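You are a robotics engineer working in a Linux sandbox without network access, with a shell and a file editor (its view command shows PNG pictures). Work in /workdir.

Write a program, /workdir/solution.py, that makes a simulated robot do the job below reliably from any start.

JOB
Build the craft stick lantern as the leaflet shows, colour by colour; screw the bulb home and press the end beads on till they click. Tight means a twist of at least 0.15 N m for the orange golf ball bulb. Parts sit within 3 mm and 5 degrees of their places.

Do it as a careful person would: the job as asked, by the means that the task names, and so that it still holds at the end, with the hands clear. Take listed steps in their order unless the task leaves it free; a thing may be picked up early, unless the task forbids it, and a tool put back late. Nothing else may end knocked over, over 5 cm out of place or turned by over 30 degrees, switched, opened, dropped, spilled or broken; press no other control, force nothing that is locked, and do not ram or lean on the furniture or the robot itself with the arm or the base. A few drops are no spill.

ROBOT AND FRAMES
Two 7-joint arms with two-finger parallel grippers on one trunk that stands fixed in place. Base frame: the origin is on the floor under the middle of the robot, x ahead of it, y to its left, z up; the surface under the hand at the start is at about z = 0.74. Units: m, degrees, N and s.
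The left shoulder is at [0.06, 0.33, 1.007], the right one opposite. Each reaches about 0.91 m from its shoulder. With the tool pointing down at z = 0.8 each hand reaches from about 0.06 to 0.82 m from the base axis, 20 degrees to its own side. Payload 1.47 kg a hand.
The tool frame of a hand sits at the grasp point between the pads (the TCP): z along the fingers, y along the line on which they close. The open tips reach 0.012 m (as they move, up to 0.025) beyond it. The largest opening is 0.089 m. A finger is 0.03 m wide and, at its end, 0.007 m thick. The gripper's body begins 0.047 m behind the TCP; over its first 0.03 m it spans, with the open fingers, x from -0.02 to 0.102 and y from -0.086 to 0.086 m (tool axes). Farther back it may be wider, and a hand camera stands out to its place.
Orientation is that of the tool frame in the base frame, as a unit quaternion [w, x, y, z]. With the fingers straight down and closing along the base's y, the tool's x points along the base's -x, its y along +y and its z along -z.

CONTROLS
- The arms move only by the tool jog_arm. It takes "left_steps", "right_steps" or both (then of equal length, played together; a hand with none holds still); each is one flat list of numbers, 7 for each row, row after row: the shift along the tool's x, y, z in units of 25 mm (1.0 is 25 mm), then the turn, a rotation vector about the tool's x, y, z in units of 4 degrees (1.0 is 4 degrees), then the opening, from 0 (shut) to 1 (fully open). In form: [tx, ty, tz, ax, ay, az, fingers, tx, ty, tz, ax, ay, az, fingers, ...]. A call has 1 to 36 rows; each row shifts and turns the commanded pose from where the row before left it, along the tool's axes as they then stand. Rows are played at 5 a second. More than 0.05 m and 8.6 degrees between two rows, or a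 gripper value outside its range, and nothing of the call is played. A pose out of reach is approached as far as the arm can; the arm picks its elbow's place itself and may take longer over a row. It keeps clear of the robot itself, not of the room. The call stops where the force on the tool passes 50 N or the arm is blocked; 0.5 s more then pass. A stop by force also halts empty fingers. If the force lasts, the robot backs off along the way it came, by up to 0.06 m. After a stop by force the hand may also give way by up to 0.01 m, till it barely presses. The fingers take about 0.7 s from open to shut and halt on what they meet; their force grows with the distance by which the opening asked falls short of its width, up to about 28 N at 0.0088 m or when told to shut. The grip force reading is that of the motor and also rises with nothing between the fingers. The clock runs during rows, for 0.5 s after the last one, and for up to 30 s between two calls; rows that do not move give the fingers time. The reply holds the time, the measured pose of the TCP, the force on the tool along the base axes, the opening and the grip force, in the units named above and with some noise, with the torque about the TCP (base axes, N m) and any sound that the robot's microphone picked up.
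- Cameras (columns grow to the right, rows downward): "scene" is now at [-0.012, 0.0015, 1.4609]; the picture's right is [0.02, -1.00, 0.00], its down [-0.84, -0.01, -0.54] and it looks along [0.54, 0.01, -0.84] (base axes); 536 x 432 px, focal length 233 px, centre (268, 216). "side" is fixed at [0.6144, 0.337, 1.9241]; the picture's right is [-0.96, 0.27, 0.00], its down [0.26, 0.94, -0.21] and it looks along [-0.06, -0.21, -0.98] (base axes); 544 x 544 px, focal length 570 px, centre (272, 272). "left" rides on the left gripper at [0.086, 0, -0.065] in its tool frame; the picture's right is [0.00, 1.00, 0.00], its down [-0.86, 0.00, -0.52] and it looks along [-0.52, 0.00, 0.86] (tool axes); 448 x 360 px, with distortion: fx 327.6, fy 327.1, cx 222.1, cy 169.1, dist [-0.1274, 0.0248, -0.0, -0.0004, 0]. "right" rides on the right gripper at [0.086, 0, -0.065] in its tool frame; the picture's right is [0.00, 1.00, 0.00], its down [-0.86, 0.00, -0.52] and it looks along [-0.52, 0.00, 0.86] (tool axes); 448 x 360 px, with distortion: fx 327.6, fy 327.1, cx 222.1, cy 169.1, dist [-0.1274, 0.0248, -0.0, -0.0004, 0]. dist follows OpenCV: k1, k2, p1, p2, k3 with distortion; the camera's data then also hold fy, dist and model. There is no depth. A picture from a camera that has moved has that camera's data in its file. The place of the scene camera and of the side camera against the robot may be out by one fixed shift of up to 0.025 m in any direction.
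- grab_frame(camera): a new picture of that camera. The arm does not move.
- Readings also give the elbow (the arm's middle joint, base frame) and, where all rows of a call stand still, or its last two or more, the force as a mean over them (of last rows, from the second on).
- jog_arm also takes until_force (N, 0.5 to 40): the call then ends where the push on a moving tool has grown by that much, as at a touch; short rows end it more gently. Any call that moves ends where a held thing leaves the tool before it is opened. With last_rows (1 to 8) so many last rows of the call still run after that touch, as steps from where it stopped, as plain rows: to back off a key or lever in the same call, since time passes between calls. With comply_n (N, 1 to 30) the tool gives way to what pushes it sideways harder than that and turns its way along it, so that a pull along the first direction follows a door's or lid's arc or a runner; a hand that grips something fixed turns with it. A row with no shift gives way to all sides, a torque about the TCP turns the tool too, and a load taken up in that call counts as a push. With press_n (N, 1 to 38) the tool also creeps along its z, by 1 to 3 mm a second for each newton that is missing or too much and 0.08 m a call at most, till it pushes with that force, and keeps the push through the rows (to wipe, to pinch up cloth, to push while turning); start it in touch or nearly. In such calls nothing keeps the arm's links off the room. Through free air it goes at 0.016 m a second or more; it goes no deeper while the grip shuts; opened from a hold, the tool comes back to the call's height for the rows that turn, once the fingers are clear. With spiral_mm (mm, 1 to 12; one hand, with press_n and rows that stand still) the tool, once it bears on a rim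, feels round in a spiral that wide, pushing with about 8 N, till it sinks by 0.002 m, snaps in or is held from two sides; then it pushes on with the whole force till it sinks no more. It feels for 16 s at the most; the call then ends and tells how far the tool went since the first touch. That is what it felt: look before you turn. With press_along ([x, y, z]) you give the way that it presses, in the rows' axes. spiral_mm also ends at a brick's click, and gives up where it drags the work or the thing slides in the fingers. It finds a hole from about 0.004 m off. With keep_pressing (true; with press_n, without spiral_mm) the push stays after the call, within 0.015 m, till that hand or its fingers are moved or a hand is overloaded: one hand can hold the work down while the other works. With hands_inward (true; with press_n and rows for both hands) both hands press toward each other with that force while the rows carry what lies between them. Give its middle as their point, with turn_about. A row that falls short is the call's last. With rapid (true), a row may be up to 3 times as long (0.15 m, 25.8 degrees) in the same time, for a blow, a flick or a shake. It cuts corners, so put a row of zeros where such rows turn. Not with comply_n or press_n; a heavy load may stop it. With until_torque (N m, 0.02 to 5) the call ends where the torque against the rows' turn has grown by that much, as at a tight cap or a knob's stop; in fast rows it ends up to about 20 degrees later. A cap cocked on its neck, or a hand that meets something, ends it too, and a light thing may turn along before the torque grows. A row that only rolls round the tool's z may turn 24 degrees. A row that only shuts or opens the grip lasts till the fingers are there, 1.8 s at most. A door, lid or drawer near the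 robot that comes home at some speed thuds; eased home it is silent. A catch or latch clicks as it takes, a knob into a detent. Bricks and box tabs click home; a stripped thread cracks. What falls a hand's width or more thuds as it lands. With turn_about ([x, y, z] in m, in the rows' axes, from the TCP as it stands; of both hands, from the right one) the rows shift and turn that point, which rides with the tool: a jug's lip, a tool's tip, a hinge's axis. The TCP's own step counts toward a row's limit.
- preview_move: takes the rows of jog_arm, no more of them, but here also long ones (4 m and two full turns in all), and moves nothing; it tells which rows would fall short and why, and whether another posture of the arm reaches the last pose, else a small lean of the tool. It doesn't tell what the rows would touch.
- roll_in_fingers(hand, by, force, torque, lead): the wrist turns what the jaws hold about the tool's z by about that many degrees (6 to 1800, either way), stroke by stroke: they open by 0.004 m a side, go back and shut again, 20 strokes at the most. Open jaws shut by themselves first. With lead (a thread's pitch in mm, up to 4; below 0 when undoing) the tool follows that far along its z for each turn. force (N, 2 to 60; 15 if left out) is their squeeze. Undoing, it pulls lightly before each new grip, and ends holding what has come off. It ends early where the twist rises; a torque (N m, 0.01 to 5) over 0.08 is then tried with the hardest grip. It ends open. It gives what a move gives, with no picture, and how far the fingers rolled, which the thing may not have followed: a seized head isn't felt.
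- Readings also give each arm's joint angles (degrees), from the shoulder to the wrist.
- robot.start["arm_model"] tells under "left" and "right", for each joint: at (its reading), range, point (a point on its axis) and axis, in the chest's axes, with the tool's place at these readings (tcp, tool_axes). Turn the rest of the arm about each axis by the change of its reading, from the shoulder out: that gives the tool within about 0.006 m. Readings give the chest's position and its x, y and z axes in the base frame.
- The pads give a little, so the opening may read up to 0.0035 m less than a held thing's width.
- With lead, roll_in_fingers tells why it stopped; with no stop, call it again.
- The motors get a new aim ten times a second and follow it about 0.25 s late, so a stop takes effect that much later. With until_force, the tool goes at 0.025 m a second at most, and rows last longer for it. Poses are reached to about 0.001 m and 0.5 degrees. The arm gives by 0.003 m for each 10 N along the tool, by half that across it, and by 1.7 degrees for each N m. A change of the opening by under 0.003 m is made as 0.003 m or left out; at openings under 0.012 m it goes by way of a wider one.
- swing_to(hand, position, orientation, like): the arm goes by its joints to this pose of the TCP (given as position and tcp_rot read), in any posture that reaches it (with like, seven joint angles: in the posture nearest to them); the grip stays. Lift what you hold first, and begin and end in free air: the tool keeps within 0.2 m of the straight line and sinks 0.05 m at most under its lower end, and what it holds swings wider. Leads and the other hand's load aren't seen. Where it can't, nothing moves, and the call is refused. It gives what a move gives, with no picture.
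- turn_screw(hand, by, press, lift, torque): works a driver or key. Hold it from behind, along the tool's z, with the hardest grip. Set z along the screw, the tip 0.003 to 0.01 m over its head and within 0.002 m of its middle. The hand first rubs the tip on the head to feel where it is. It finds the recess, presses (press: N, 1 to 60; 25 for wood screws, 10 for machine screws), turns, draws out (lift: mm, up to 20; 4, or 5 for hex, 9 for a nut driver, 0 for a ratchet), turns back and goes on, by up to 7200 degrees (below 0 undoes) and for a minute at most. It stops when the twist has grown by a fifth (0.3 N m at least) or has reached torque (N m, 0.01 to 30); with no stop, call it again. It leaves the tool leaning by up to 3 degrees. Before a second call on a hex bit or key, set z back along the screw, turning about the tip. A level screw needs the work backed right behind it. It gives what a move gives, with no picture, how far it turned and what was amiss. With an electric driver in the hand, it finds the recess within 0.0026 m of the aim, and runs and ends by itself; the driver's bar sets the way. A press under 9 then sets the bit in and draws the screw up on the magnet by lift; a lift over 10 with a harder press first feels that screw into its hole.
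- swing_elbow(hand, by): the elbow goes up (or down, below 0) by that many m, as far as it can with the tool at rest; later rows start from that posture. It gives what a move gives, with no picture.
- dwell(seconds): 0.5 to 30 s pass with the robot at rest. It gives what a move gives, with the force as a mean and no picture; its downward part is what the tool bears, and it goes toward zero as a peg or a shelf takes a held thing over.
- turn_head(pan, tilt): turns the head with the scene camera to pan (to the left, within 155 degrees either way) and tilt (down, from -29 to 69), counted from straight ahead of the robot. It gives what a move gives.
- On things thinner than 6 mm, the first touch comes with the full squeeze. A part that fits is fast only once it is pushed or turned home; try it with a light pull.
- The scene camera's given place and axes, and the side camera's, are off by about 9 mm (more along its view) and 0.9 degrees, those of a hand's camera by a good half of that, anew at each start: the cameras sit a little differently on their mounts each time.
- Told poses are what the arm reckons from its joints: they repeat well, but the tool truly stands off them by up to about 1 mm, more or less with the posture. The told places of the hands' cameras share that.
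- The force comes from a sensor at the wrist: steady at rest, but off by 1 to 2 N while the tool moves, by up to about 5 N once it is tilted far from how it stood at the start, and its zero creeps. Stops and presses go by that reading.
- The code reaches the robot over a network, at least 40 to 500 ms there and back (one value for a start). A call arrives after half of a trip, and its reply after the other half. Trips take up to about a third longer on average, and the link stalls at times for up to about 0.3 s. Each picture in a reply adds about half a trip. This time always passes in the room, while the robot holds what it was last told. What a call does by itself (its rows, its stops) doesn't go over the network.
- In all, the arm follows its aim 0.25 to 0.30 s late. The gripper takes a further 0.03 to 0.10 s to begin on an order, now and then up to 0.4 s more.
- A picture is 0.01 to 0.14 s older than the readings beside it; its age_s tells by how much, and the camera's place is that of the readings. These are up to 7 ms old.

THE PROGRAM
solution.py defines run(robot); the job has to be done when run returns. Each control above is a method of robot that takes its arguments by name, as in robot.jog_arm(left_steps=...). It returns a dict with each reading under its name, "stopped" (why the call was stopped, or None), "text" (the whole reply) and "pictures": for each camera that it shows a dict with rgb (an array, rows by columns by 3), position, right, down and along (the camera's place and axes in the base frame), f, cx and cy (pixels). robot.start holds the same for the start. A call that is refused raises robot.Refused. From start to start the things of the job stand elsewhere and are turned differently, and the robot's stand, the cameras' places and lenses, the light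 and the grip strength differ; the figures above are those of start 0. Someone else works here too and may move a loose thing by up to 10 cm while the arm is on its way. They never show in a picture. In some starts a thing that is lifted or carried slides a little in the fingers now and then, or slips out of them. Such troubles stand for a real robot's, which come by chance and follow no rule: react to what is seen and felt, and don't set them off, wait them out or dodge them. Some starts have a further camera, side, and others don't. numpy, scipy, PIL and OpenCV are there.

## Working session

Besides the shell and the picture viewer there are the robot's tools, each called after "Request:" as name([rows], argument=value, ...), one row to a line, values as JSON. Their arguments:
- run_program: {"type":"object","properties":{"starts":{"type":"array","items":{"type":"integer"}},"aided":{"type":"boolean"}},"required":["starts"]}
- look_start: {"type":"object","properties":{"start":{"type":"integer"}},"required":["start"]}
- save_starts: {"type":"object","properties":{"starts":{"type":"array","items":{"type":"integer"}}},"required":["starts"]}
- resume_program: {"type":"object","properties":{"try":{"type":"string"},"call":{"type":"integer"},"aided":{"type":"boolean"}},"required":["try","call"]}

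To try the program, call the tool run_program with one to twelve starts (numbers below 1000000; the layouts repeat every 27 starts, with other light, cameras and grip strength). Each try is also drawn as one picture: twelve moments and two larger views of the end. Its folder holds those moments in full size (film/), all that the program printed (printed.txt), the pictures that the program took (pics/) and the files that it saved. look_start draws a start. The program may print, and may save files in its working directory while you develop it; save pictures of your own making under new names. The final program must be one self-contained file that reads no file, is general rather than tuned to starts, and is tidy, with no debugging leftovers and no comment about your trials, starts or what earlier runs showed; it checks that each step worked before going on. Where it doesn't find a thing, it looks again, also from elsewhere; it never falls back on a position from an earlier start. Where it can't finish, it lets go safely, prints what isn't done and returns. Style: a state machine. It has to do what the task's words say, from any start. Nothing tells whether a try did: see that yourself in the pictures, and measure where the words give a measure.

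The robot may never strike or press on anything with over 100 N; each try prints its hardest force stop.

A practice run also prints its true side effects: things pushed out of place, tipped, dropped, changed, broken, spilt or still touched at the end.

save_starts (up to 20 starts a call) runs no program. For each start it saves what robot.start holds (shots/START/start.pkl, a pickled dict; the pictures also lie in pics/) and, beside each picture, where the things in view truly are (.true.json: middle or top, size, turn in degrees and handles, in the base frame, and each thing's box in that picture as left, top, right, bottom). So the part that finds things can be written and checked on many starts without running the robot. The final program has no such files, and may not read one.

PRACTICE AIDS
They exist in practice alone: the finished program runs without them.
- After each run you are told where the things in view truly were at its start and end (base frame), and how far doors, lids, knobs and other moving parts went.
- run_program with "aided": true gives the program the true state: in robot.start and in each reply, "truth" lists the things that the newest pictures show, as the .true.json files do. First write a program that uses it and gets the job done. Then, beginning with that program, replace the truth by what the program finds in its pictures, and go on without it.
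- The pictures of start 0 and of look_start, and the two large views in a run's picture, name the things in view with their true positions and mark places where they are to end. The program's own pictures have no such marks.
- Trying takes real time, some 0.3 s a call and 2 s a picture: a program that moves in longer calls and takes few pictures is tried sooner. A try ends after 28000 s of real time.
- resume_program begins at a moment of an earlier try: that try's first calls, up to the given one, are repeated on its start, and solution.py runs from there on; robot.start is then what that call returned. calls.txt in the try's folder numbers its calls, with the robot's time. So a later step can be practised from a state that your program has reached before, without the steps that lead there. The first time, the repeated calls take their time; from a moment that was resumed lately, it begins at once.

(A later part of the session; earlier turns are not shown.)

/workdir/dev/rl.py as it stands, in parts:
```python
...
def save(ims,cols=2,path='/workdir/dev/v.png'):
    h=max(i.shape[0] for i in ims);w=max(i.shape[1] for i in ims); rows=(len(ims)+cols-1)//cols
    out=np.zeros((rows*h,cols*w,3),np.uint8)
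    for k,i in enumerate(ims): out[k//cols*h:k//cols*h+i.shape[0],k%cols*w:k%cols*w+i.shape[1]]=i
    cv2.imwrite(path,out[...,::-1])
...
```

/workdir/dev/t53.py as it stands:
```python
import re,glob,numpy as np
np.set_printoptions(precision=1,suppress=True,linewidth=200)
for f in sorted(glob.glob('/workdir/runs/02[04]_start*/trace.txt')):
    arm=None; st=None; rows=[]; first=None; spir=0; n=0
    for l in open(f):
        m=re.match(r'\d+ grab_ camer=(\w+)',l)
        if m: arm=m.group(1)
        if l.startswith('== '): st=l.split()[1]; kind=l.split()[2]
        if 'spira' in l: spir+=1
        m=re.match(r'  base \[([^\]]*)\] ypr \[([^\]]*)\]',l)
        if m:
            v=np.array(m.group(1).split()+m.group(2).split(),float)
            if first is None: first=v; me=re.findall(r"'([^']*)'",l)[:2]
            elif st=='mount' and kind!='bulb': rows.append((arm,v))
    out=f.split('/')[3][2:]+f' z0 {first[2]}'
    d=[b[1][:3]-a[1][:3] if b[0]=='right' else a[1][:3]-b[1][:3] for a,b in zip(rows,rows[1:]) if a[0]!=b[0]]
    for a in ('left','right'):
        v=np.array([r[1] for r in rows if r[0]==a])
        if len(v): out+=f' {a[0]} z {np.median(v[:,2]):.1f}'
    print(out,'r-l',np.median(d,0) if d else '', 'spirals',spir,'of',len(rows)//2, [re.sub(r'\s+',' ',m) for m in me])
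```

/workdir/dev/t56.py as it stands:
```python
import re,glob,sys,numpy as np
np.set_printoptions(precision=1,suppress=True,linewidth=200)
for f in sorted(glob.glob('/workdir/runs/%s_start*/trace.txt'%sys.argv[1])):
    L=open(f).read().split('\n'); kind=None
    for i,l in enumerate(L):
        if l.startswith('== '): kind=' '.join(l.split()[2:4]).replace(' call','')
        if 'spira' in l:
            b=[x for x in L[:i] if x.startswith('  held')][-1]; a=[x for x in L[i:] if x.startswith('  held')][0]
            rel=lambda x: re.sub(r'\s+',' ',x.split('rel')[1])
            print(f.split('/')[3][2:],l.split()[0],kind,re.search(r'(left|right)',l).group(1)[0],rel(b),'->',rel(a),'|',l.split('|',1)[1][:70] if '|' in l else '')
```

Request:
run_program(starts=[70,73,74,75,78,54,56,59,61,66])

```text
start 70: the program ran to its end; ended at 1215 s after 803 calls; force stops 0; side effects: none; picture: runs/025_start70/film.png
truly, at the start (base frame, m): lantern base middle [0.483, 0.03, 0.813], turned 11.0 degrees; green slat middle [0.598, 0.355, 0.756], turned -90.0 degrees; green slat middle [0.401, -0.265, 0.748], turned 73.0 degrees; yellow slat middle [0.512, 0.355, 0.756], turned -90.0 degrees; yellow slat middle [0.728, 0.355, 0.756], turned -90.0 degrees; red slat middle [0.651, -0.203, 0.756], turned -91.0 degrees; red slat middle [0.641, 0.355, 0.756], turned -90.0 degrees; green slat middle [0.542, -0.223, 0.756], turned 81.0 degrees; green slat middle [0.555, 0.355, 0.756], turned -90.0 degrees; yellow slat middle [0.647, 0.197, 0.752], turned 52.0 degrees; yellow slat middle [0.695, -0.203, 0.756], turned -91.0 degrees; red slat middle [0.685, 0.355, 0.756], turned -90.0 degrees; red slat middle [0.608, -0.202, 0.756], turned -91.0 degrees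; handle frame middle [0.819, 0.111, 0.769], turned 36.0 degrees; orange golf ball bulb middle [0.602, -0.332, 0.767], turned 97.0 degrees; blue end bead middle [0.739, -0.149, 0.757], turned 89.0 degrees
truly, at the end (base frame, m): lantern base middle [0.483, 0.03, 0.813], turned 11.0 degrees; green slat middle [0.542, 0.042, 0.821], turned -79.0 degrees; green slat middle [0.495, -0.029, 0.775], turned -168.0 degrees; yellow slat middle [0.495, -0.029, 0.836], turned 11.0 degrees; yellow slat middle [0.542, 0.041, 0.791], turned 102.0 degrees; red slat middle [0.542, 0.042, 0.851], turned -79.0 degrees; red slat middle [0.471, 0.089, 0.806], turned 11.0 degrees; green slat middle [0.471, 0.089, 0.775], turned 11.0 degrees; green slat middle [0.424, 0.019, 0.821], turned 101.0 degrees; yellow slat middle [0.424, 0.018, 0.791], turned -79.0 degrees; yellow slat middle [0.471, 0.089, 0.836], turned -168.0 degrees; red slat middle [0.494, -0.029, 0.806], turned 11.0 degrees; red slat middle [0.424, 0.018, 0.851], turned 101.0 degrees; handle frame middle [0.483, 0.029, 0.883], turned 11.0 degrees; orange golf ball bulb middle [0.483, 0.03, 0.833], turned 48.0 degrees; blue end bead middle [0.553, -0.017, 0.884], turned 41.0 degrees
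[451] set_down yellow slat
The lantern is built.
calls 803 time 1215.4 built 18

start 73: the program ran to its end; ended at 1388 s after 850 calls; force stops 0; side effects: none; picture: runs/025_start73/film.png
truly, at the start (base frame, m): lantern base middle [0.633, 0.035, 0.813], turned -84.0 degrees; green slat middle [0.534, 0.199, 0.752], turned -135.0 degrees; green slat middle [0.573, -0.303, 0.756], turned 61.0 degrees; yellow slat middle [0.556, 0.36, 0.756], turned -87.0 degrees; yellow slat middle [0.772, 0.371, 0.756], turned -87.0 degrees; red slat middle [0.694, -0.234, 0.756], turned -88.0 degrees; red slat middle [0.686, 0.367, 0.756], turned -87.0 degrees; green slat middle [0.408, -0.265, 0.748], turned 70.0 degrees; green slat middle [0.599, 0.362, 0.756], turned -87.0 degrees; yellow slat middle [0.711, 0.225, 0.756], turned 1.0 degrees; yellow slat middle [0.737, -0.233, 0.756], turned -88.0 degrees; red slat middle [0.729, 0.369, 0.756], turned -87.0 degrees; red slat middle [0.651, -0.235, 0.756], turned -88.0 degrees; handle frame middle [0.893, 0.076, 0.769], turned -25.0 degrees; orange golf ball bulb middle [0.686, -0.344, 0.785], turned 92.0 degrees; blue end bead middle [0.778, -0.176, 0.757], turned 92.0 degrees
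truly, at the end (base frame, m): lantern base middle [0.633, 0.035, 0.813], turned -84.0 degrees; green slat middle [0.573, 0.028, 0.775], turned -84.0 degrees; green slat middle [0.639, -0.025, 0.821], turned 6.0 degrees; yellow slat middle [0.626, 0.094, 0.791], turned 6.0 degrees; yellow slat middle [0.693, 0.042, 0.836], turned 96.0 degrees; red slat middle [0.639, -0.025, 0.851], turned -174.0 degrees; red slat middle [0.693, 0.041, 0.806], turned 96.0 degrees; green slat middle [0.627, 0.094, 0.821], turned -174.0 degrees; green slat middle [0.693, 0.041, 0.775], turned -84.0 degrees; yellow slat middle [0.639, -0.025, 0.791], turned 6.0 degrees; yellow slat middle [0.574, 0.029, 0.836], turned -84.0 degrees; red slat middle [0.574, 0.029, 0.806], turned 96.0 degrees; red slat middle [0.627, 0.095, 0.851], turned 6.0 degrees; handle frame middle [0.633, 0.035, 0.883], turned 96.0 degrees; orange golf ball bulb middle [0.633, 0.035, 0.833], turned 14.0 degrees; blue end bead middle [0.686, 0.101, 0.884], turned 110.0 degrees
pick: the red slat is not where it was
[349] search green slat
[591] set_down handle frame
The lantern is built.
calls 850 time 1388.2 built 18

start 74: the program ran to its end; ended at 1531 s after 904 calls; force stops 0; side effects: none; picture: runs/025_start74/film.png
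truly, at the start (base frame, m): lantern base middle [0.529, 0.124, 0.813], turned 67.0 degrees; green slat middle [0.596, 0.475, 0.756], turned -95.0 degrees; green slat middle [0.512, -0.14, 0.756], turned -90.0 degrees; yellow slat middle [0.51, 0.483, 0.756], turned -95.0 degrees; yellow slat middle [0.725, 0.463, 0.756], turned -95.0 degrees; red slat middle [0.679, -0.303, 0.748], turned 0.0 degrees; red slat middle [0.639, 0.471, 0.756], turned -95.0 degrees; green slat middle [0.555, -0.14, 0.756], turned -90.0 degrees; green slat middle [0.553, 0.479, 0.756], turned -95.0 degrees; yellow slat middle [0.682, 0.338, 0.756], turned -2.0 degrees; yellow slat middle [0.685, -0.14, 0.756], turned -90.0 degrees; red slat middle [0.682, 0.467, 0.756], turned -95.0 degrees; red slat middle [0.598, -0.14, 0.756], turned -90.0 degrees; handle frame middle [0.853, 0.189, 0.769], turned 101.0 degrees; orange golf ball bulb middle [0.63, -0.25, 0.785], turned 90.0 degrees; blue end bead middle [0.745, -0.104, 0.757], turned 166.0 degrees
truly, at the end (base frame, m): lantern base middle [0.525, 0.121, 0.813], turned 67.0 degrees; green slat middle [0.47, 0.145, 0.821], turned 67.0 degrees; green slat middle [0.549, 0.176, 0.775], turned -23.0 degrees; yellow slat middle [0.501, 0.066, 0.836], turned 157.0 degrees; yellow slat middle [0.47, 0.144, 0.791], turned -113.0 degrees; red slat middle [0.47, 0.144, 0.851], turned 67.0 degrees; red slat middle [0.548, 0.176, 0.806], turned -23.0 degrees; green slat middle [0.502, 0.065, 0.775], turned -23.0 degrees; green slat middle [0.58, 0.097, 0.821], turned -113.0 degrees; yellow slat middle [0.581, 0.097, 0.791], turned 67.0 degrees; yellow slat middle [0.548, 0.177, 0.836], turned 157.0 degrees; red slat middle [0.581,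 0.097, 0.851], turned -113.0 degrees; red slat middle [0.502, 0.066, 0.806], turned -23.0 degrees; handle frame middle [0.525, 0.121, 0.883], turned 157.0 degrees; orange golf ball bulb middle [0.525, 0.121, 0.833], turned -136.0 degrees; blue end bead middle [0.493, 0.2, 0.884], turned -141.0 degrees
mount: the bulb did not go on
mount: the bulb did not go on
[788] set_down bead
solution.py:1741: UserWarning: Gimbal lock detected. Setting third angle to zero since it is not possible to uniquely determine all angles.
  state = state()
[817] set_down bead
[848] set_down bead
The lantern is built.
calls 904 time 1530.5 built 18

start 75: the program ran to its end; ended at 1608 s after 845 calls; force stops 0; side effects: none; picture: runs/025_start75/film.png
truly, at the start (base frame, m): lantern base middle [0.513, -0.033, 0.813], turned 67.0 degrees; green slat middle [0.593, 0.267, 0.756], turned -87.0 degrees; green slat middle [0.414, -0.34, 0.748], turned 54.0 degrees; yellow slat middle [0.506, 0.263, 0.756], turned -87.0 degrees; yellow slat middle [0.754, 0.258, 0.752], turned -62.0 degrees; red slat middle [0.642, -0.34, 0.756], turned -90.0 degrees; red slat middle [0.636, 0.269, 0.756], turned -87.0 degrees; green slat middle [0.555, -0.34, 0.756], turned -90.0 degrees; green slat middle [0.55, 0.265, 0.756], turned -87.0 degrees; yellow slat middle [0.531, 0.15, 0.752], turned -172.0 degrees; yellow slat middle [0.685, -0.34, 0.756], turned -90.0 degrees; red slat middle [0.679, 0.271, 0.756], turned -87.0 degrees; red slat middle [0.599, -0.34, 0.756], turned -90.0 degrees; handle frame middle [0.739, -0.001, 0.769], turned 109.0 degrees; orange golf ball bulb middle [0.574, -0.448, 0.767], turned 145.0 degrees; blue end bead middle [0.76, -0.282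, 0.749], turned -29.0 degrees
truly, at the end (base frame, m): lantern base middle [0.513, -0.033, 0.813], turned 65.0 degrees; green slat middle [0.459, -0.008, 0.775], turned -115.0 degrees; green slat middle [0.538, 0.021, 0.821], turned -25.0 degrees; yellow slat middle [0.539, 0.021, 0.791], turned -25.0 degrees; yellow slat middle [0.487, -0.088, 0.791], turned -25.0 degrees; red slat middle [0.539, 0.021, 0.851], turned -25.0 degrees; red slat middle [0.568, -0.059, 0.806], turned -115.0 degrees; green slat middle [0.568, -0.059, 0.775], turned 64.0 degrees; green slat middle [0.488, -0.087, 0.821], turned 155.0 degrees; yellow slat middle [0.567, -0.058, 0.836], turned -115.0 degrees; yellow slat middle [0.459, -0.007, 0.836], turned 65.0 degrees; red slat middle [0.459, -0.008, 0.806], turned 65.0 degrees; red slat middle [0.487, -0.087, 0.851], turned -25.0 degrees; handle frame middle [0.513, -0.033, 0.883], turned 65.0 degrees; orange golf ball bulb middle [0.513, -0.033, 0.833], turned 88.0 degrees; blue end bead middle [0.542, -0.113, 0.884], turned -144.0 degrees
[146] push_down green slat
[158] push_down green slat
mount: the bead did not go on
[785] set_down bead
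solution.py:1741: UserWarning: Gimbal lock detected. Setting third angle to zero since it is not possible to uniquely determine all angles.
  state = state()
The lantern is built.
calls 845 time 1608.0 built 18

start 78: the program ran to its end; ended at 1547 s after 827 calls; force stops 0; side effects: none; picture: runs/025_start78/film.png
truly, at the start (base frame, m): lantern base middle [0.571, -0.031, 0.813], turned -81.0 degrees; green slat middle [0.598, 0.326, 0.756], turned -89.0 degrees; green slat middle [0.527, -0.279, 0.756], turned -92.0 degrees; yellow slat middle [0.511, 0.325, 0.756], turned -89.0 degrees; yellow slat middle [0.727, 0.327, 0.756], turned -89.0 degrees; red slat middle [0.656, -0.283, 0.756], turned -92.0 degrees; red slat middle [0.641, 0.326, 0.756], turned -89.0 degrees; green slat middle [0.467, -0.256, 0.748], turned 91.0 degrees; green slat middle [0.555, 0.326, 0.756], turned -89.0 degrees; yellow slat middle [0.59, 0.167, 0.752], turned -46.0 degrees; yellow slat middle [0.694, -0.345, 0.756], turned -95.0 degrees; red slat middle [0.684, 0.327, 0.756], turned -89.0 degrees; red slat middle [0.577, -0.212, 0.752], turned 97.0 degrees; handle frame middle [0.854, 0.033, 0.769], turned -71.0 degrees; orange golf ball bulb middle [0.64, -0.393, 0.785], turned 88.0 degrees; blue end bead middle [0.624, -0.212, 0.757], turned 22.0 degrees
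truly, at the end (base frame, m): lantern base middle [0.57, -0.031, 0.813], turned -80.0 degrees; green slat middle [0.63, -0.021, 0.821], turned -80.0 degrees; green slat middle [0.581, -0.09, 0.775], turned 9.0 degrees; yellow slat middle [0.58, -0.091, 0.836], turned 9.0 degrees; yellow slat middle [0.63, -0.021, 0.791], turned -80.0 degrees; red slat middle [0.629, -0.021, 0.851], turned -80.0 degrees; red slat middle [0.512, -0.041, 0.851], turned 100.0 degrees; green slat middle [0.561, 0.028, 0.775], turned -171.0 degrees; green slat middle [0.511, -0.041, 0.821], turned 99.0 degrees; yellow slat middle [0.511, -0.041, 0.791], turned -81.0 degrees; yellow slat middle [0.561, 0.028, 0.836], turned -170.0 degrees; red slat middle [0.561, 0.029, 0.806], turned 9.0 degrees; red slat middle [0.58, -0.09, 0.806], turned 10.0 degrees; handle frame middle [0.57, -0.031, 0.883], turned 10.0 degrees; orange golf ball bulb middle [0.57, -0.031, 0.833], turned 176.0 degrees; blue end bead middle [0.521, -0.1, 0.884], turned 138.0 degrees
pick: the green slat is not where it was
[377] search green slat
[569] search handle frame
The lantern is built.
calls 827 time 1546.7 built 18

start 54: the program ran to its end; ended at 1341 s after 876 calls; force stops 0; side effects: none; picture: runs/025_start54/film.png
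truly, at the start (base frame, m): lantern base middle [0.51, 0.067, 0.813], turned -24.0 degrees; green slat middle [0.593, 0.408, 0.756], turned -87.0 degrees; green slat middle [0.427, -0.194, 0.752], turned 166.0 degrees; yellow slat middle [0.507, 0.403, 0.756], turned -87.0 degrees; yellow slat middle [0.723, 0.414, 0.756], turned -87.0 degrees; red slat middle [0.636, -0.193, 0.756], turned -91.0 degrees; red slat middle [0.637, 0.41, 0.756], turned -87.0 degrees; green slat middle [0.549, -0.191, 0.756], turned -91.0 degrees; green slat middle [0.55, 0.405, 0.756], turned -87.0 degrees; yellow slat middle [0.674, 0.263, 0.752], turned -135.0 degrees; yellow slat middle [0.679, -0.194, 0.756], turned -91.0 degrees; red slat middle [0.68, 0.412, 0.756], turned -87.0 degrees; red slat middle [0.593, -0.192, 0.756], turned -91.0 degrees; handle frame middle [0.837, 0.131, 0.769], turned 6.0 degrees; orange golf ball bulb middle [0.621, -0.366, 0.759], turned -98.0 degrees; blue end bead middle [0.718, -0.112, 0.757], turned -110.0 degrees
truly, at the end (base frame, m): lantern base middle [0.51, 0.067, 0.813], turned -28.0 degrees; green slat middle [0.563, 0.04, 0.821], turned -117.0 degrees; green slat middle [0.483, 0.014, 0.775], turned 153.0 degrees; yellow slat middle [0.457, 0.095, 0.791], turned -118.0 degrees; yellow slat middle [0.563, 0.04, 0.791], turned -118.0 degrees; red slat middle [0.456, 0.095, 0.851], turned 62.0 degrees; red slat middle [0.482, 0.014, 0.806], turned -27.0 degrees; green slat middle [0.457, 0.096, 0.821], turned 62.0 degrees; green slat middle [0.538, 0.12, 0.775], turned 152.0 degrees; yellow slat middle [0.538, 0.12, 0.836], turned -28.0 degrees; yellow slat middle [0.483, 0.014, 0.836], turned 152.0 degrees; red slat middle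 [0.538, 0.12, 0.806], turned -27.0 degrees; red slat middle [0.564, 0.04, 0.851], turned 62.0 degrees; handle frame middle [0.51, 0.067, 0.883], turned 152.0 degrees; orange golf ball bulb middle [0.51, 0.067, 0.833], turned 97.0 degrees; blue end bead middle [0.485, 0.148, 0.884], turned 28.0 degrees
pick: the right hand did not get through: stopped in row 5 (right hand): the held thing left the tool; the commanded pose is now the measured one
[81] search bulb
[107] set_down bulb
pick: the green slat is not where it was
[630] set_down handle frame
The lantern is built.
calls 876 time 1340.7 built 18

start 56: the program ran to its end; ended at 1281 s after 822 calls; force stops 0; side effects: none; picture: runs/025_start56/film.png
truly, at the start (base frame, m): lantern base middle [0.512, -0.073, 0.813], turned 83.0 degrees; green slat middle [0.589, 0.264, 0.756], turned -87.0 degrees; green slat middle [0.423, -0.363, 0.748], turned -116.0 degrees; yellow slat middle [0.503, 0.259, 0.756], turned -87.0 degrees; yellow slat middle [0.719, 0.272, 0.756], turned -87.0 degrees; red slat middle [0.645, -0.34, 0.756], turned -88.0 degrees; red slat middle [0.632, 0.267, 0.756], turned -87.0 degrees; green slat middle [0.528, -0.325, 0.756], turned -66.0 degrees; green slat middle [0.546, 0.262, 0.756], turned -87.0 degrees; yellow slat middle [0.539, 0.123, 0.752], turned -28.0 degrees; yellow slat middle [0.687, -0.328, 0.756], turned 100.0 degrees; red slat middle [0.675, 0.269, 0.756], turned -87.0 degrees; red slat middle [0.602, -0.342, 0.756], turned -88.0 degrees; handle frame middle [0.803, 0.0, 0.769], turned -100.0 degrees; orange golf ball bulb middle [0.654, -0.485, 0.767], turned -135.0 degrees; blue end bead middle [0.748, -0.29, 0.757], turned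 20.0 degrees
truly, at the end (base frame, m): lantern base middle [0.508, -0.076, 0.813], turned 82.0 degrees; green slat middle [0.5, -0.135, 0.821], turned -8.0 degrees; green slat middle [0.517, -0.016, 0.821], turned -8.0 degrees; yellow slat middle [0.517, -0.016, 0.791], turned 172.0 degrees; yellow slat middle [0.5, -0.134, 0.791], turned -8.0 degrees; red slat middle [0.449, -0.068, 0.806], turned -98.0 degrees; red slat middle [0.517, -0.017, 0.851], turned 172.0 degrees; green slat middle [0.449, -0.067, 0.775], turned 82.0 degrees; green slat middle [0.568, -0.084, 0.775], turned 82.0 degrees; yellow slat middle [0.449, -0.067, 0.836], turned 82.0 degrees; yellow slat middle [0.568, -0.085, 0.836], turned -98.0 degrees; red slat middle [0.5, -0.135, 0.851], turned 172.0 degrees; red slat middle [0.568, -0.084, 0.806], turned 82.0 degrees; handle frame middle [0.509, -0.076, 0.883], turned -99.0 degrees; orange golf ball bulb middle [0.508, -0.076, 0.833], turned 47.0 degrees; blue end bead middle [0.576, -0.025, 0.884], turned 26.0 degrees
[77] set_down bulb
The lantern is built.
calls 822 time 1280.6 built 18

start 59: the program ran to its end; ended at 1716 s after 911 calls; force stops 0; side effects: none; picture: runs/025_start59/film.png
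truly, at the start (base frame, m): lantern base middle [0.496, 0.045, 0.813], turned 176.0 degrees; green slat middle [0.496, 0.228, 0.748], turned 145.0 degrees; green slat middle [0.48, -0.258, 0.752], turned 118.0 degrees; yellow slat middle [0.504, 0.419, 0.752], turned 98.0 degrees; yellow slat middle [0.787, 0.309, 0.748], turned 89.0 degrees; red slat middle [0.642, -0.24, 0.756], turned -90.0 degrees; red slat middle [0.642, 0.377, 0.756], turned -90.0 degrees; green slat middle [0.555, -0.24, 0.756], turned -90.0 degrees; green slat middle [0.556, 0.377, 0.756], turned -90.0 degrees; yellow slat middle [0.659, 0.227, 0.752], turned 136.0 degrees; yellow slat middle [0.685, -0.24, 0.756], turned -90.0 degrees; red slat middle [0.685, 0.377, 0.756], turned -90.0 degrees; red slat middle [0.598, -0.24, 0.756], turned -90.0 degrees; handle frame middle [0.839, 0.067, 0.769], turned 53.0 degrees; orange golf ball bulb middle [0.704, -0.411, 0.759], turned -99.0 degrees; blue end bead middle [0.746, -0.181, 0.757], turned -118.0 degrees
truly, at the end (base frame, m): lantern base middle [0.495, 0.046, 0.813], turned 174.0 degrees; green slat middle [0.501, 0.106, 0.821], turned 174.0 degrees; green slat middle [0.49, -0.014, 0.821], turned -6.0 degrees; yellow slat middle [0.501, 0.106, 0.791], turned -6.0 degrees; yellow slat middle [0.554, 0.04, 0.836], turned -96.0 degrees; red slat middle [0.489, -0.014, 0.851], turned -5.0 degrees; red slat middle [0.435, 0.051, 0.806], turned -96.0 degrees; green slat middle [0.436, 0.052, 0.775], turned -96.0 degrees; green slat middle [0.554, 0.04, 0.775], turned -96.0 degrees; yellow slat middle [0.489, -0.014, 0.791], turned 174.0 degrees; yellow slat middle [0.435, 0.052, 0.836], turned 84.0 degrees; red slat middle [0.554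, 0.04, 0.806], turned -96.0 degrees; red slat middle [0.501, 0.106, 0.851], turned -6.0 degrees; handle frame middle [0.495, 0.046, 0.883], turned 84.0 degrees; orange golf ball bulb middle [0.495, 0.046, 0.833], turned 28.0 degrees; blue end bead middle [0.561, 0.099, 0.884], turned 56.0 degrees
[78] set_down bulb
pick: the yellow slat is not where it was
[221] search yellow slat
[517] hand_over yellow slat
[631] search handle frame
pick: the left hand did not get through: stopped in row 5 (left hand): the held thing left the tool; the commanded pose is now the measured one
The lantern is built.
calls 911 time 1715.9 built 18

start 61: the program ran to its end; ended at 1610 s after 910 calls; force stops 0; side effects: none; picture: runs/025_start61/film.png
truly, at the start (base frame, m): lantern base middle [0.519, -0.136, 0.813], turned -174.0 degrees; green slat middle [0.601, 0.253, 0.756], turned -92.0 degrees; green slat middle [0.353, -0.317, 0.748], turned 56.0 degrees; yellow slat middle [0.504, 0.288, 0.756], turned 93.0 degrees; yellow slat middle [0.654, 0.066, 0.748], turned -179.0 degrees; red slat middle [0.642, -0.358, 0.756], turned -92.0 degrees; red slat middle [0.644, 0.252, 0.756], turned -92.0 degrees; green slat middle [0.556, -0.356, 0.756], turned -92.0 degrees; green slat middle [0.558, 0.254, 0.756], turned -92.0 degrees; yellow slat middle [0.513, 0.115, 0.752], turned 82.0 degrees; yellow slat middle [0.686, -0.359, 0.756], turned -92.0 degrees; red slat middle [0.758, 0.229, 0.752], turned -94.0 degrees; red slat middle [0.599, -0.357, 0.756], turned -92.0 degrees; handle frame middle [0.731, -0.058, 0.773], turned 2.0 degrees; orange golf ball bulb middle [0.584, -0.472, 0.767], turned 97.0 degrees; blue end bead middle [0.752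, -0.288, 0.757], turned -94.0 degrees
truly, at the end (base frame, m): lantern base middle [0.518, -0.139, 0.813], turned -174.0 degrees; green slat middle [0.458, -0.146, 0.775], turned 97.0 degrees; green slat middle [0.524, -0.199, 0.821], turned -174.0 degrees; yellow slat middle [0.512, -0.08, 0.791], turned 6.0 degrees; yellow slat middle [0.459, -0.145, 0.836], turned 96.0 degrees; red slat middle [0.578, -0.133, 0.806], turned 96.0 degrees; red slat middle [0.511, -0.08, 0.851], turned -174.0 degrees; green slat middle [0.577, -0.132, 0.775], turned 96.0 degrees; green slat middle [0.511, -0.08, 0.821], turned -174.0 degrees; yellow slat middle [0.524, -0.199, 0.791], turned 6.0 degrees; yellow slat middle [0.578, -0.133, 0.836], turned 96.0 degrees; red slat middle [0.525, -0.199, 0.851], turned 6.0 degrees; red slat middle [0.458, -0.145, 0.806], turned 96.0 degrees; handle frame middle [0.518, -0.14, 0.883], turned -84.0 degrees; orange golf ball bulb middle [0.518, -0.139, 0.833], turned 40.0 degrees; blue end bead middle [0.465, -0.205, 0.884], turned 64.0 degrees
pick: the green slat is not where it was
pick: the green slat is not where it was
pick: the red slat is not where it was
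[523] hand_over yellow slat
[602] set_down red slat
[819] find_lantern bead
The lantern is built.
calls 910 time 1610.2 built 18

start 66: the program ran to its end; ended at 1408 s after 876 calls; force stops 0; side effects: none; picture: runs/025_start66/film.png
truly, at the start (base frame, m): lantern base middle [0.485, -0.121, 0.813], turned -155.0 degrees; green slat middle [0.587, 0.264, 0.756], turned -85.0 degrees; green slat middle [0.401, -0.317, 0.748], turned -46.0 degrees; yellow slat middle [0.501, 0.256, 0.756], turned -85.0 degrees; yellow slat middle [0.729, 0.297, 0.752], turned -101.0 degrees; red slat middle [0.642, -0.34, 0.756], turned -90.0 degrees; red slat middle [0.63, 0.267, 0.756], turned -85.0 degrees; green slat middle [0.555, -0.34, 0.756], turned -90.0 degrees; green slat middle [0.544, 0.26, 0.756], turned -85.0 degrees; yellow slat middle [0.51, 0.151, 0.752], turned 6.0 degrees; yellow slat middle [0.685, -0.34, 0.756], turned -90.0 degrees; red slat middle [0.674, 0.297, 0.756], turned -84.0 degrees; red slat middle [0.599, -0.34, 0.756], turned -90.0 degrees; handle frame middle [0.708, 0.012, 0.769], turned 92.0 degrees; orange golf ball bulb middle [0.759, -0.465, 0.762], turned 80.0 degrees; blue end bead middle [0.728, -0.285, 0.757], turned 90.0 degrees
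truly, at the end (base frame, m): lantern base middle [0.484, -0.122, 0.813], turned -157.0 degrees; green slat middle [0.429, -0.145, 0.821], turned 113.0 degrees; green slat middle [0.507, -0.177, 0.775], turned 23.0 degrees; yellow slat middle [0.54, -0.098, 0.791], turned 113.0 degrees; yellow slat middle [0.429, -0.145, 0.791], turned 113.0 degrees; red slat middle [0.54, -0.099, 0.851], turned 113.0 degrees; red slat middle [0.508, -0.177, 0.806], turned 23.0 degrees; green slat middle [0.46, -0.067, 0.775], turned 23.0 degrees; green slat middle [0.54, -0.098, 0.821], turned -67.0 degrees; yellow slat middle [0.461, -0.066, 0.836], turned 23.0 degrees; yellow slat middle [0.507, -0.177, 0.836], turned -157.0 degrees; red slat middle [0.461, -0.066, 0.806], turned -157.0 degrees; red slat middle [0.43, -0.145, 0.851], turned 113.0 degrees; handle frame middle [0.485, -0.121, 0.883], turned 23.0 degrees; orange golf ball bulb middle [0.484, -0.122, 0.833], turned 20.0 degrees; blue end bead middle [0.406, -0.09, 0.884], turned -116.0 degrees
[78] search bulb
[105] set_down bulb
[822] set_down bead
The lantern is built.
calls 876 time 1407.8 built 18
```

```bash
cd /workdir/dev && cat > ends.py <<'EOF'
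from rl import *
ims=[]
for d in sorted(glob.glob(f'/workdir/runs/{sys.argv[1]}_start*')):
    f=sorted(glob.glob(d+'/film/*.png'))[-1]; im=cv2.imread(f)[...,::-1]; h,w=im.shape[:2]
    im=cv2.resize(im[int(h*.25):int(h*.68),int(w*.27):int(w*.73)],(440,332),interpolation=cv2.INTER_CUBIC).copy(); cv2.putText(im,d.split('start')[-1],(4,18),0,0.6,(255,255,255),2); ims.append(im)
save(ims,4)
EOF
python ends.py 025; python t56.py 025 | cut -c1-150; python t53.py >/dev/null; for f in ../runs/025_start*/trace.txt; do echo $(echo $f | cut -d/ -f3) clicks $(grep -c 'heard:.*snap' $f) twist $(grep '  twist' $f | cut -c9-13) $(grep -o 'roll_.*' $f | grep -o '|.*' | cut -c1-120); done
```

```text
5_start56 528 red slat l  [ -0.5 60.3 141.7] ypr [179.8 -0.4 0.3] ->  [ 2.3 63. 103.6] ypr [-178.8 -0.1 0.4] |  the left tool went since the first tou
5_start59 723 bead r  [ 59.7 -59.4 142.3] ypr [-90. -0.3 0.1] ->  [ 60.6 -57.6 136.5] ypr [-89.9 -1. -0.2] |  the right tool went since the first touc
5_start59 829 bead r  [-60.2 -60.6 143.9] ypr [-60.1 0.2 -0.3] ->  [-60.1 -60.1 137.6] ypr [-60.2 0. -0.2] |  the right tool went since the first touc
5_start61 433 green slat r  [ 0.4 -59.2 142.2] ypr [-0.4 -1.7 0.3] ->  [ -2.6 -62.3 72.2] ypr [-1.2 -2.5 0. ] |  the right tool went since the first t
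5_start61 633 red slat r  [ 0.3 -59.3 143. ] ypr [ 0.2 -0.2 0.4] ->  [ -0.4 -59.5 103.8] ypr [-0.2 -0.2 0.8] |  the right tool went since the first to
5_start61 764 bead r  [ 60.2 -60.5 142.2] ypr [105. -0.2 -0.1] ->  [ 59.8 -61.2 135.8] ypr [105. -0.2 -0.4] |  the right tool went since the first tou
5_start61 832 bead r  [-60.8 61.3 141.1] ypr [135.2 -0.1 -0.2] ->  [-60.6 62.3 137.3] ypr [135.4 -0.1 0.7] |  the right tool went since the first touc
5_start61 889 bead r  [-59.8 -60.1 144.5] ypr [44.7 -0.3 0.1] ->  [-61.4 -58.7 136.2] ypr [44.9 -0.4 0.7] |  the right tool went since the first touch
5_start66 765 bead r  [ 60.1 59.8 143.8] ypr [-60. -0.1 0.3] ->  [ 59.2 61.1 137.3] ypr [-59.7 -0.9 0.5] |  the right tool went since the first touch:
5_start70 208 yellow slat l  [ -0.2 -60.7 142. ] ypr [179.9 0. -0.3] ->  [ -0.6 -59.9 62.4] ypr [-179.6 -1.8 -0.1] |  the left tool went since the fir
5_start74 86 bulb r  [-32.7 -9.1 77. ] ypr [14.3 39.1 -0.1] ->  [-31.2 -8.7 74.6] ypr [14.6 38.8 -0.4] |  the right tool went since the first touch: [
5_start74 105 bulb r  [-0.3 -1.1 72. ] ypr [-90. 0. 0.] ->  [ -2.1 -41.5 75.6] ypr [-89.3 -47.8 0.3] |  the right tool went since the first touch: [0.
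5_start74 346 red slat l  [ 60. -0.6 142.2] ypr [-90. -0.1 -0.1] ->  [60.1 1. 63.5] ypr [-90.2 -0.5 -0.3] |  the left tool went since the first touch:
5_start75 727 bead r  [ 60. 59.4 142.8] ypr [-90.1 -0.1 0.1] ->  [ 60. 59.9 135.9] ypr [-90.1 -0.2 0.1] |  the right tool went since the first touch: 
5_start75 775 bead r  [-60.1 60.1 148.6] ypr [-134.6 41.4 0.5] ->  [-59.7 61. 147.5] ypr [-134.3 41.8 0.6] |  the right tool went since the first touc
5_start78 280 red slat l  [ 59.7 -0.4 142.5] ypr [-89.8 -0.4 0.4] ->  [60.3 0.1 62.5] ypr [-89.9 -0.2 0.5] |  the left tool went since the first touch
5_start78 638 bead r  [-61.6 60.3 142.4] ypr [-15.2 6.3 0.3] ->  [-62.3 60.8 136.2] ypr [-14.9 5.3 -1.1] |  the right tool went since the first touch:
025_start54 clicks 4 twist 0.23 | fingers rolled: 703.0 | strokes: 7
025_start56 clicks 4 twist 0.27 | fingers rolled: 703.0 | strokes: 7
025_start59 clicks 4 twist 0.240 | fingers rolled: 680.0 | strokes: 6
025_start61 clicks 4 twist 0.25 | fingers rolled: 660.0 | strokes: 6
025_start66 clicks 4 twist 0.23 | fingers rolled: 703.0 | strokes: 7
025_start70 clicks 4 twist 0.27 | fingers rolled: 660.0 | strokes: 6
025_start73 clicks 4 twist 0.26 | fingers rolled: 659.0 | strokes: 6
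025_start74 clicks 4 twist 0.240 | fingers rolled: 658.0 | strokes: 6
025_start75 clicks 4 twist 0.26 | fingers rolled: 702.0 | strokes: 7
025_start78 clicks 4 twist 0.26 | fingers rolled: 672.0 | strokes: 6
```

View /workdir/dev/v.png

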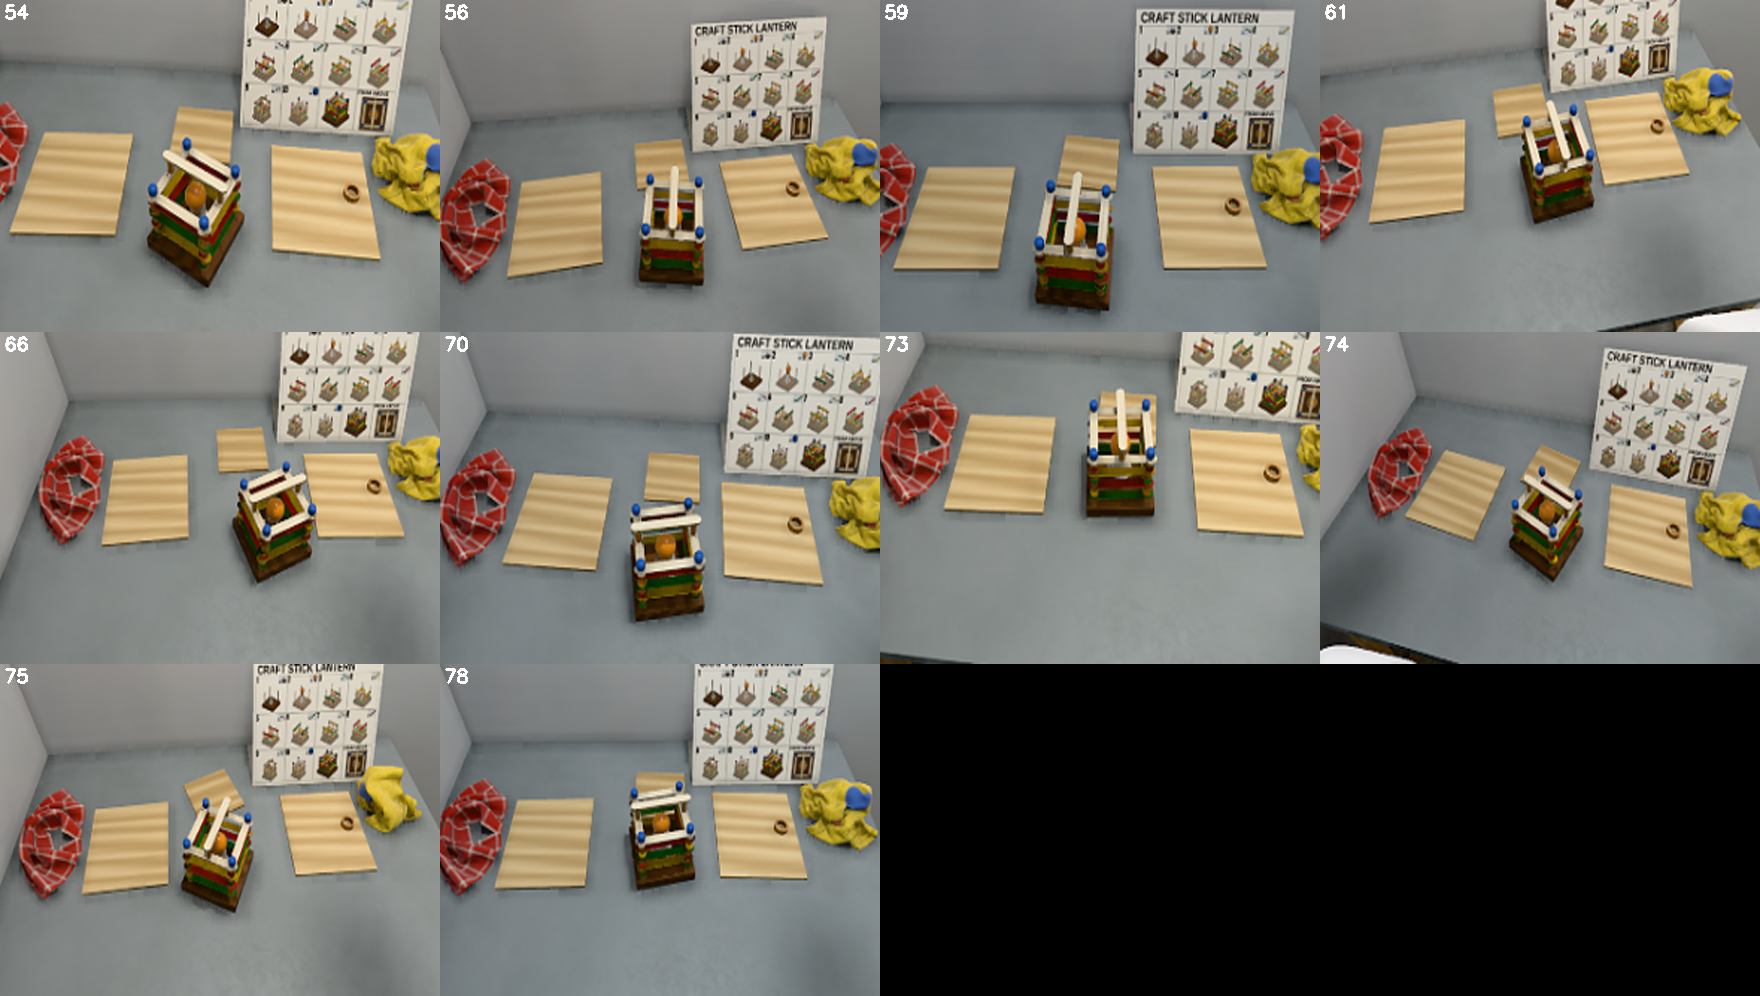

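```bash
cd /workdir; ls; wc -l src/*.py; awk 'length>120{print FILENAME": "FNR}' src/*.py; cat dev/build.sh
```

```text
bak
dev
pics
runs
shots
solution.py
src
start0
    82 src/a_geom.py
   219 src/b_arm.py
   133 src/c_models.py
   230 src/d_vision.py
   147 src/e_find.py
   252 src/f_kinds.py
   205 src/g_world.py
   320 src/h_plan.py
   103 src/i_crew.py
   587 src/j_job.py
  2278 total
src/i_crew.py: 20
src/j_job.py: 74
src/j_job.py: 210
#!/bin/bash
# usage: build.sh [python assignments]
cd /workdir
{ cat src/*.py; echo; echo "RESUME=None; STOP_AFTER=0; TORTURE=None; NEAR=False; VERBOSE=1"; echo "$1"; cat dev/harness.py; } > solution.py
python -c "import ast;ast.parse(open('solution.py').read())" && python -m pyflakes solution.py 2>/dev/null | grep -v redefinition | head
```

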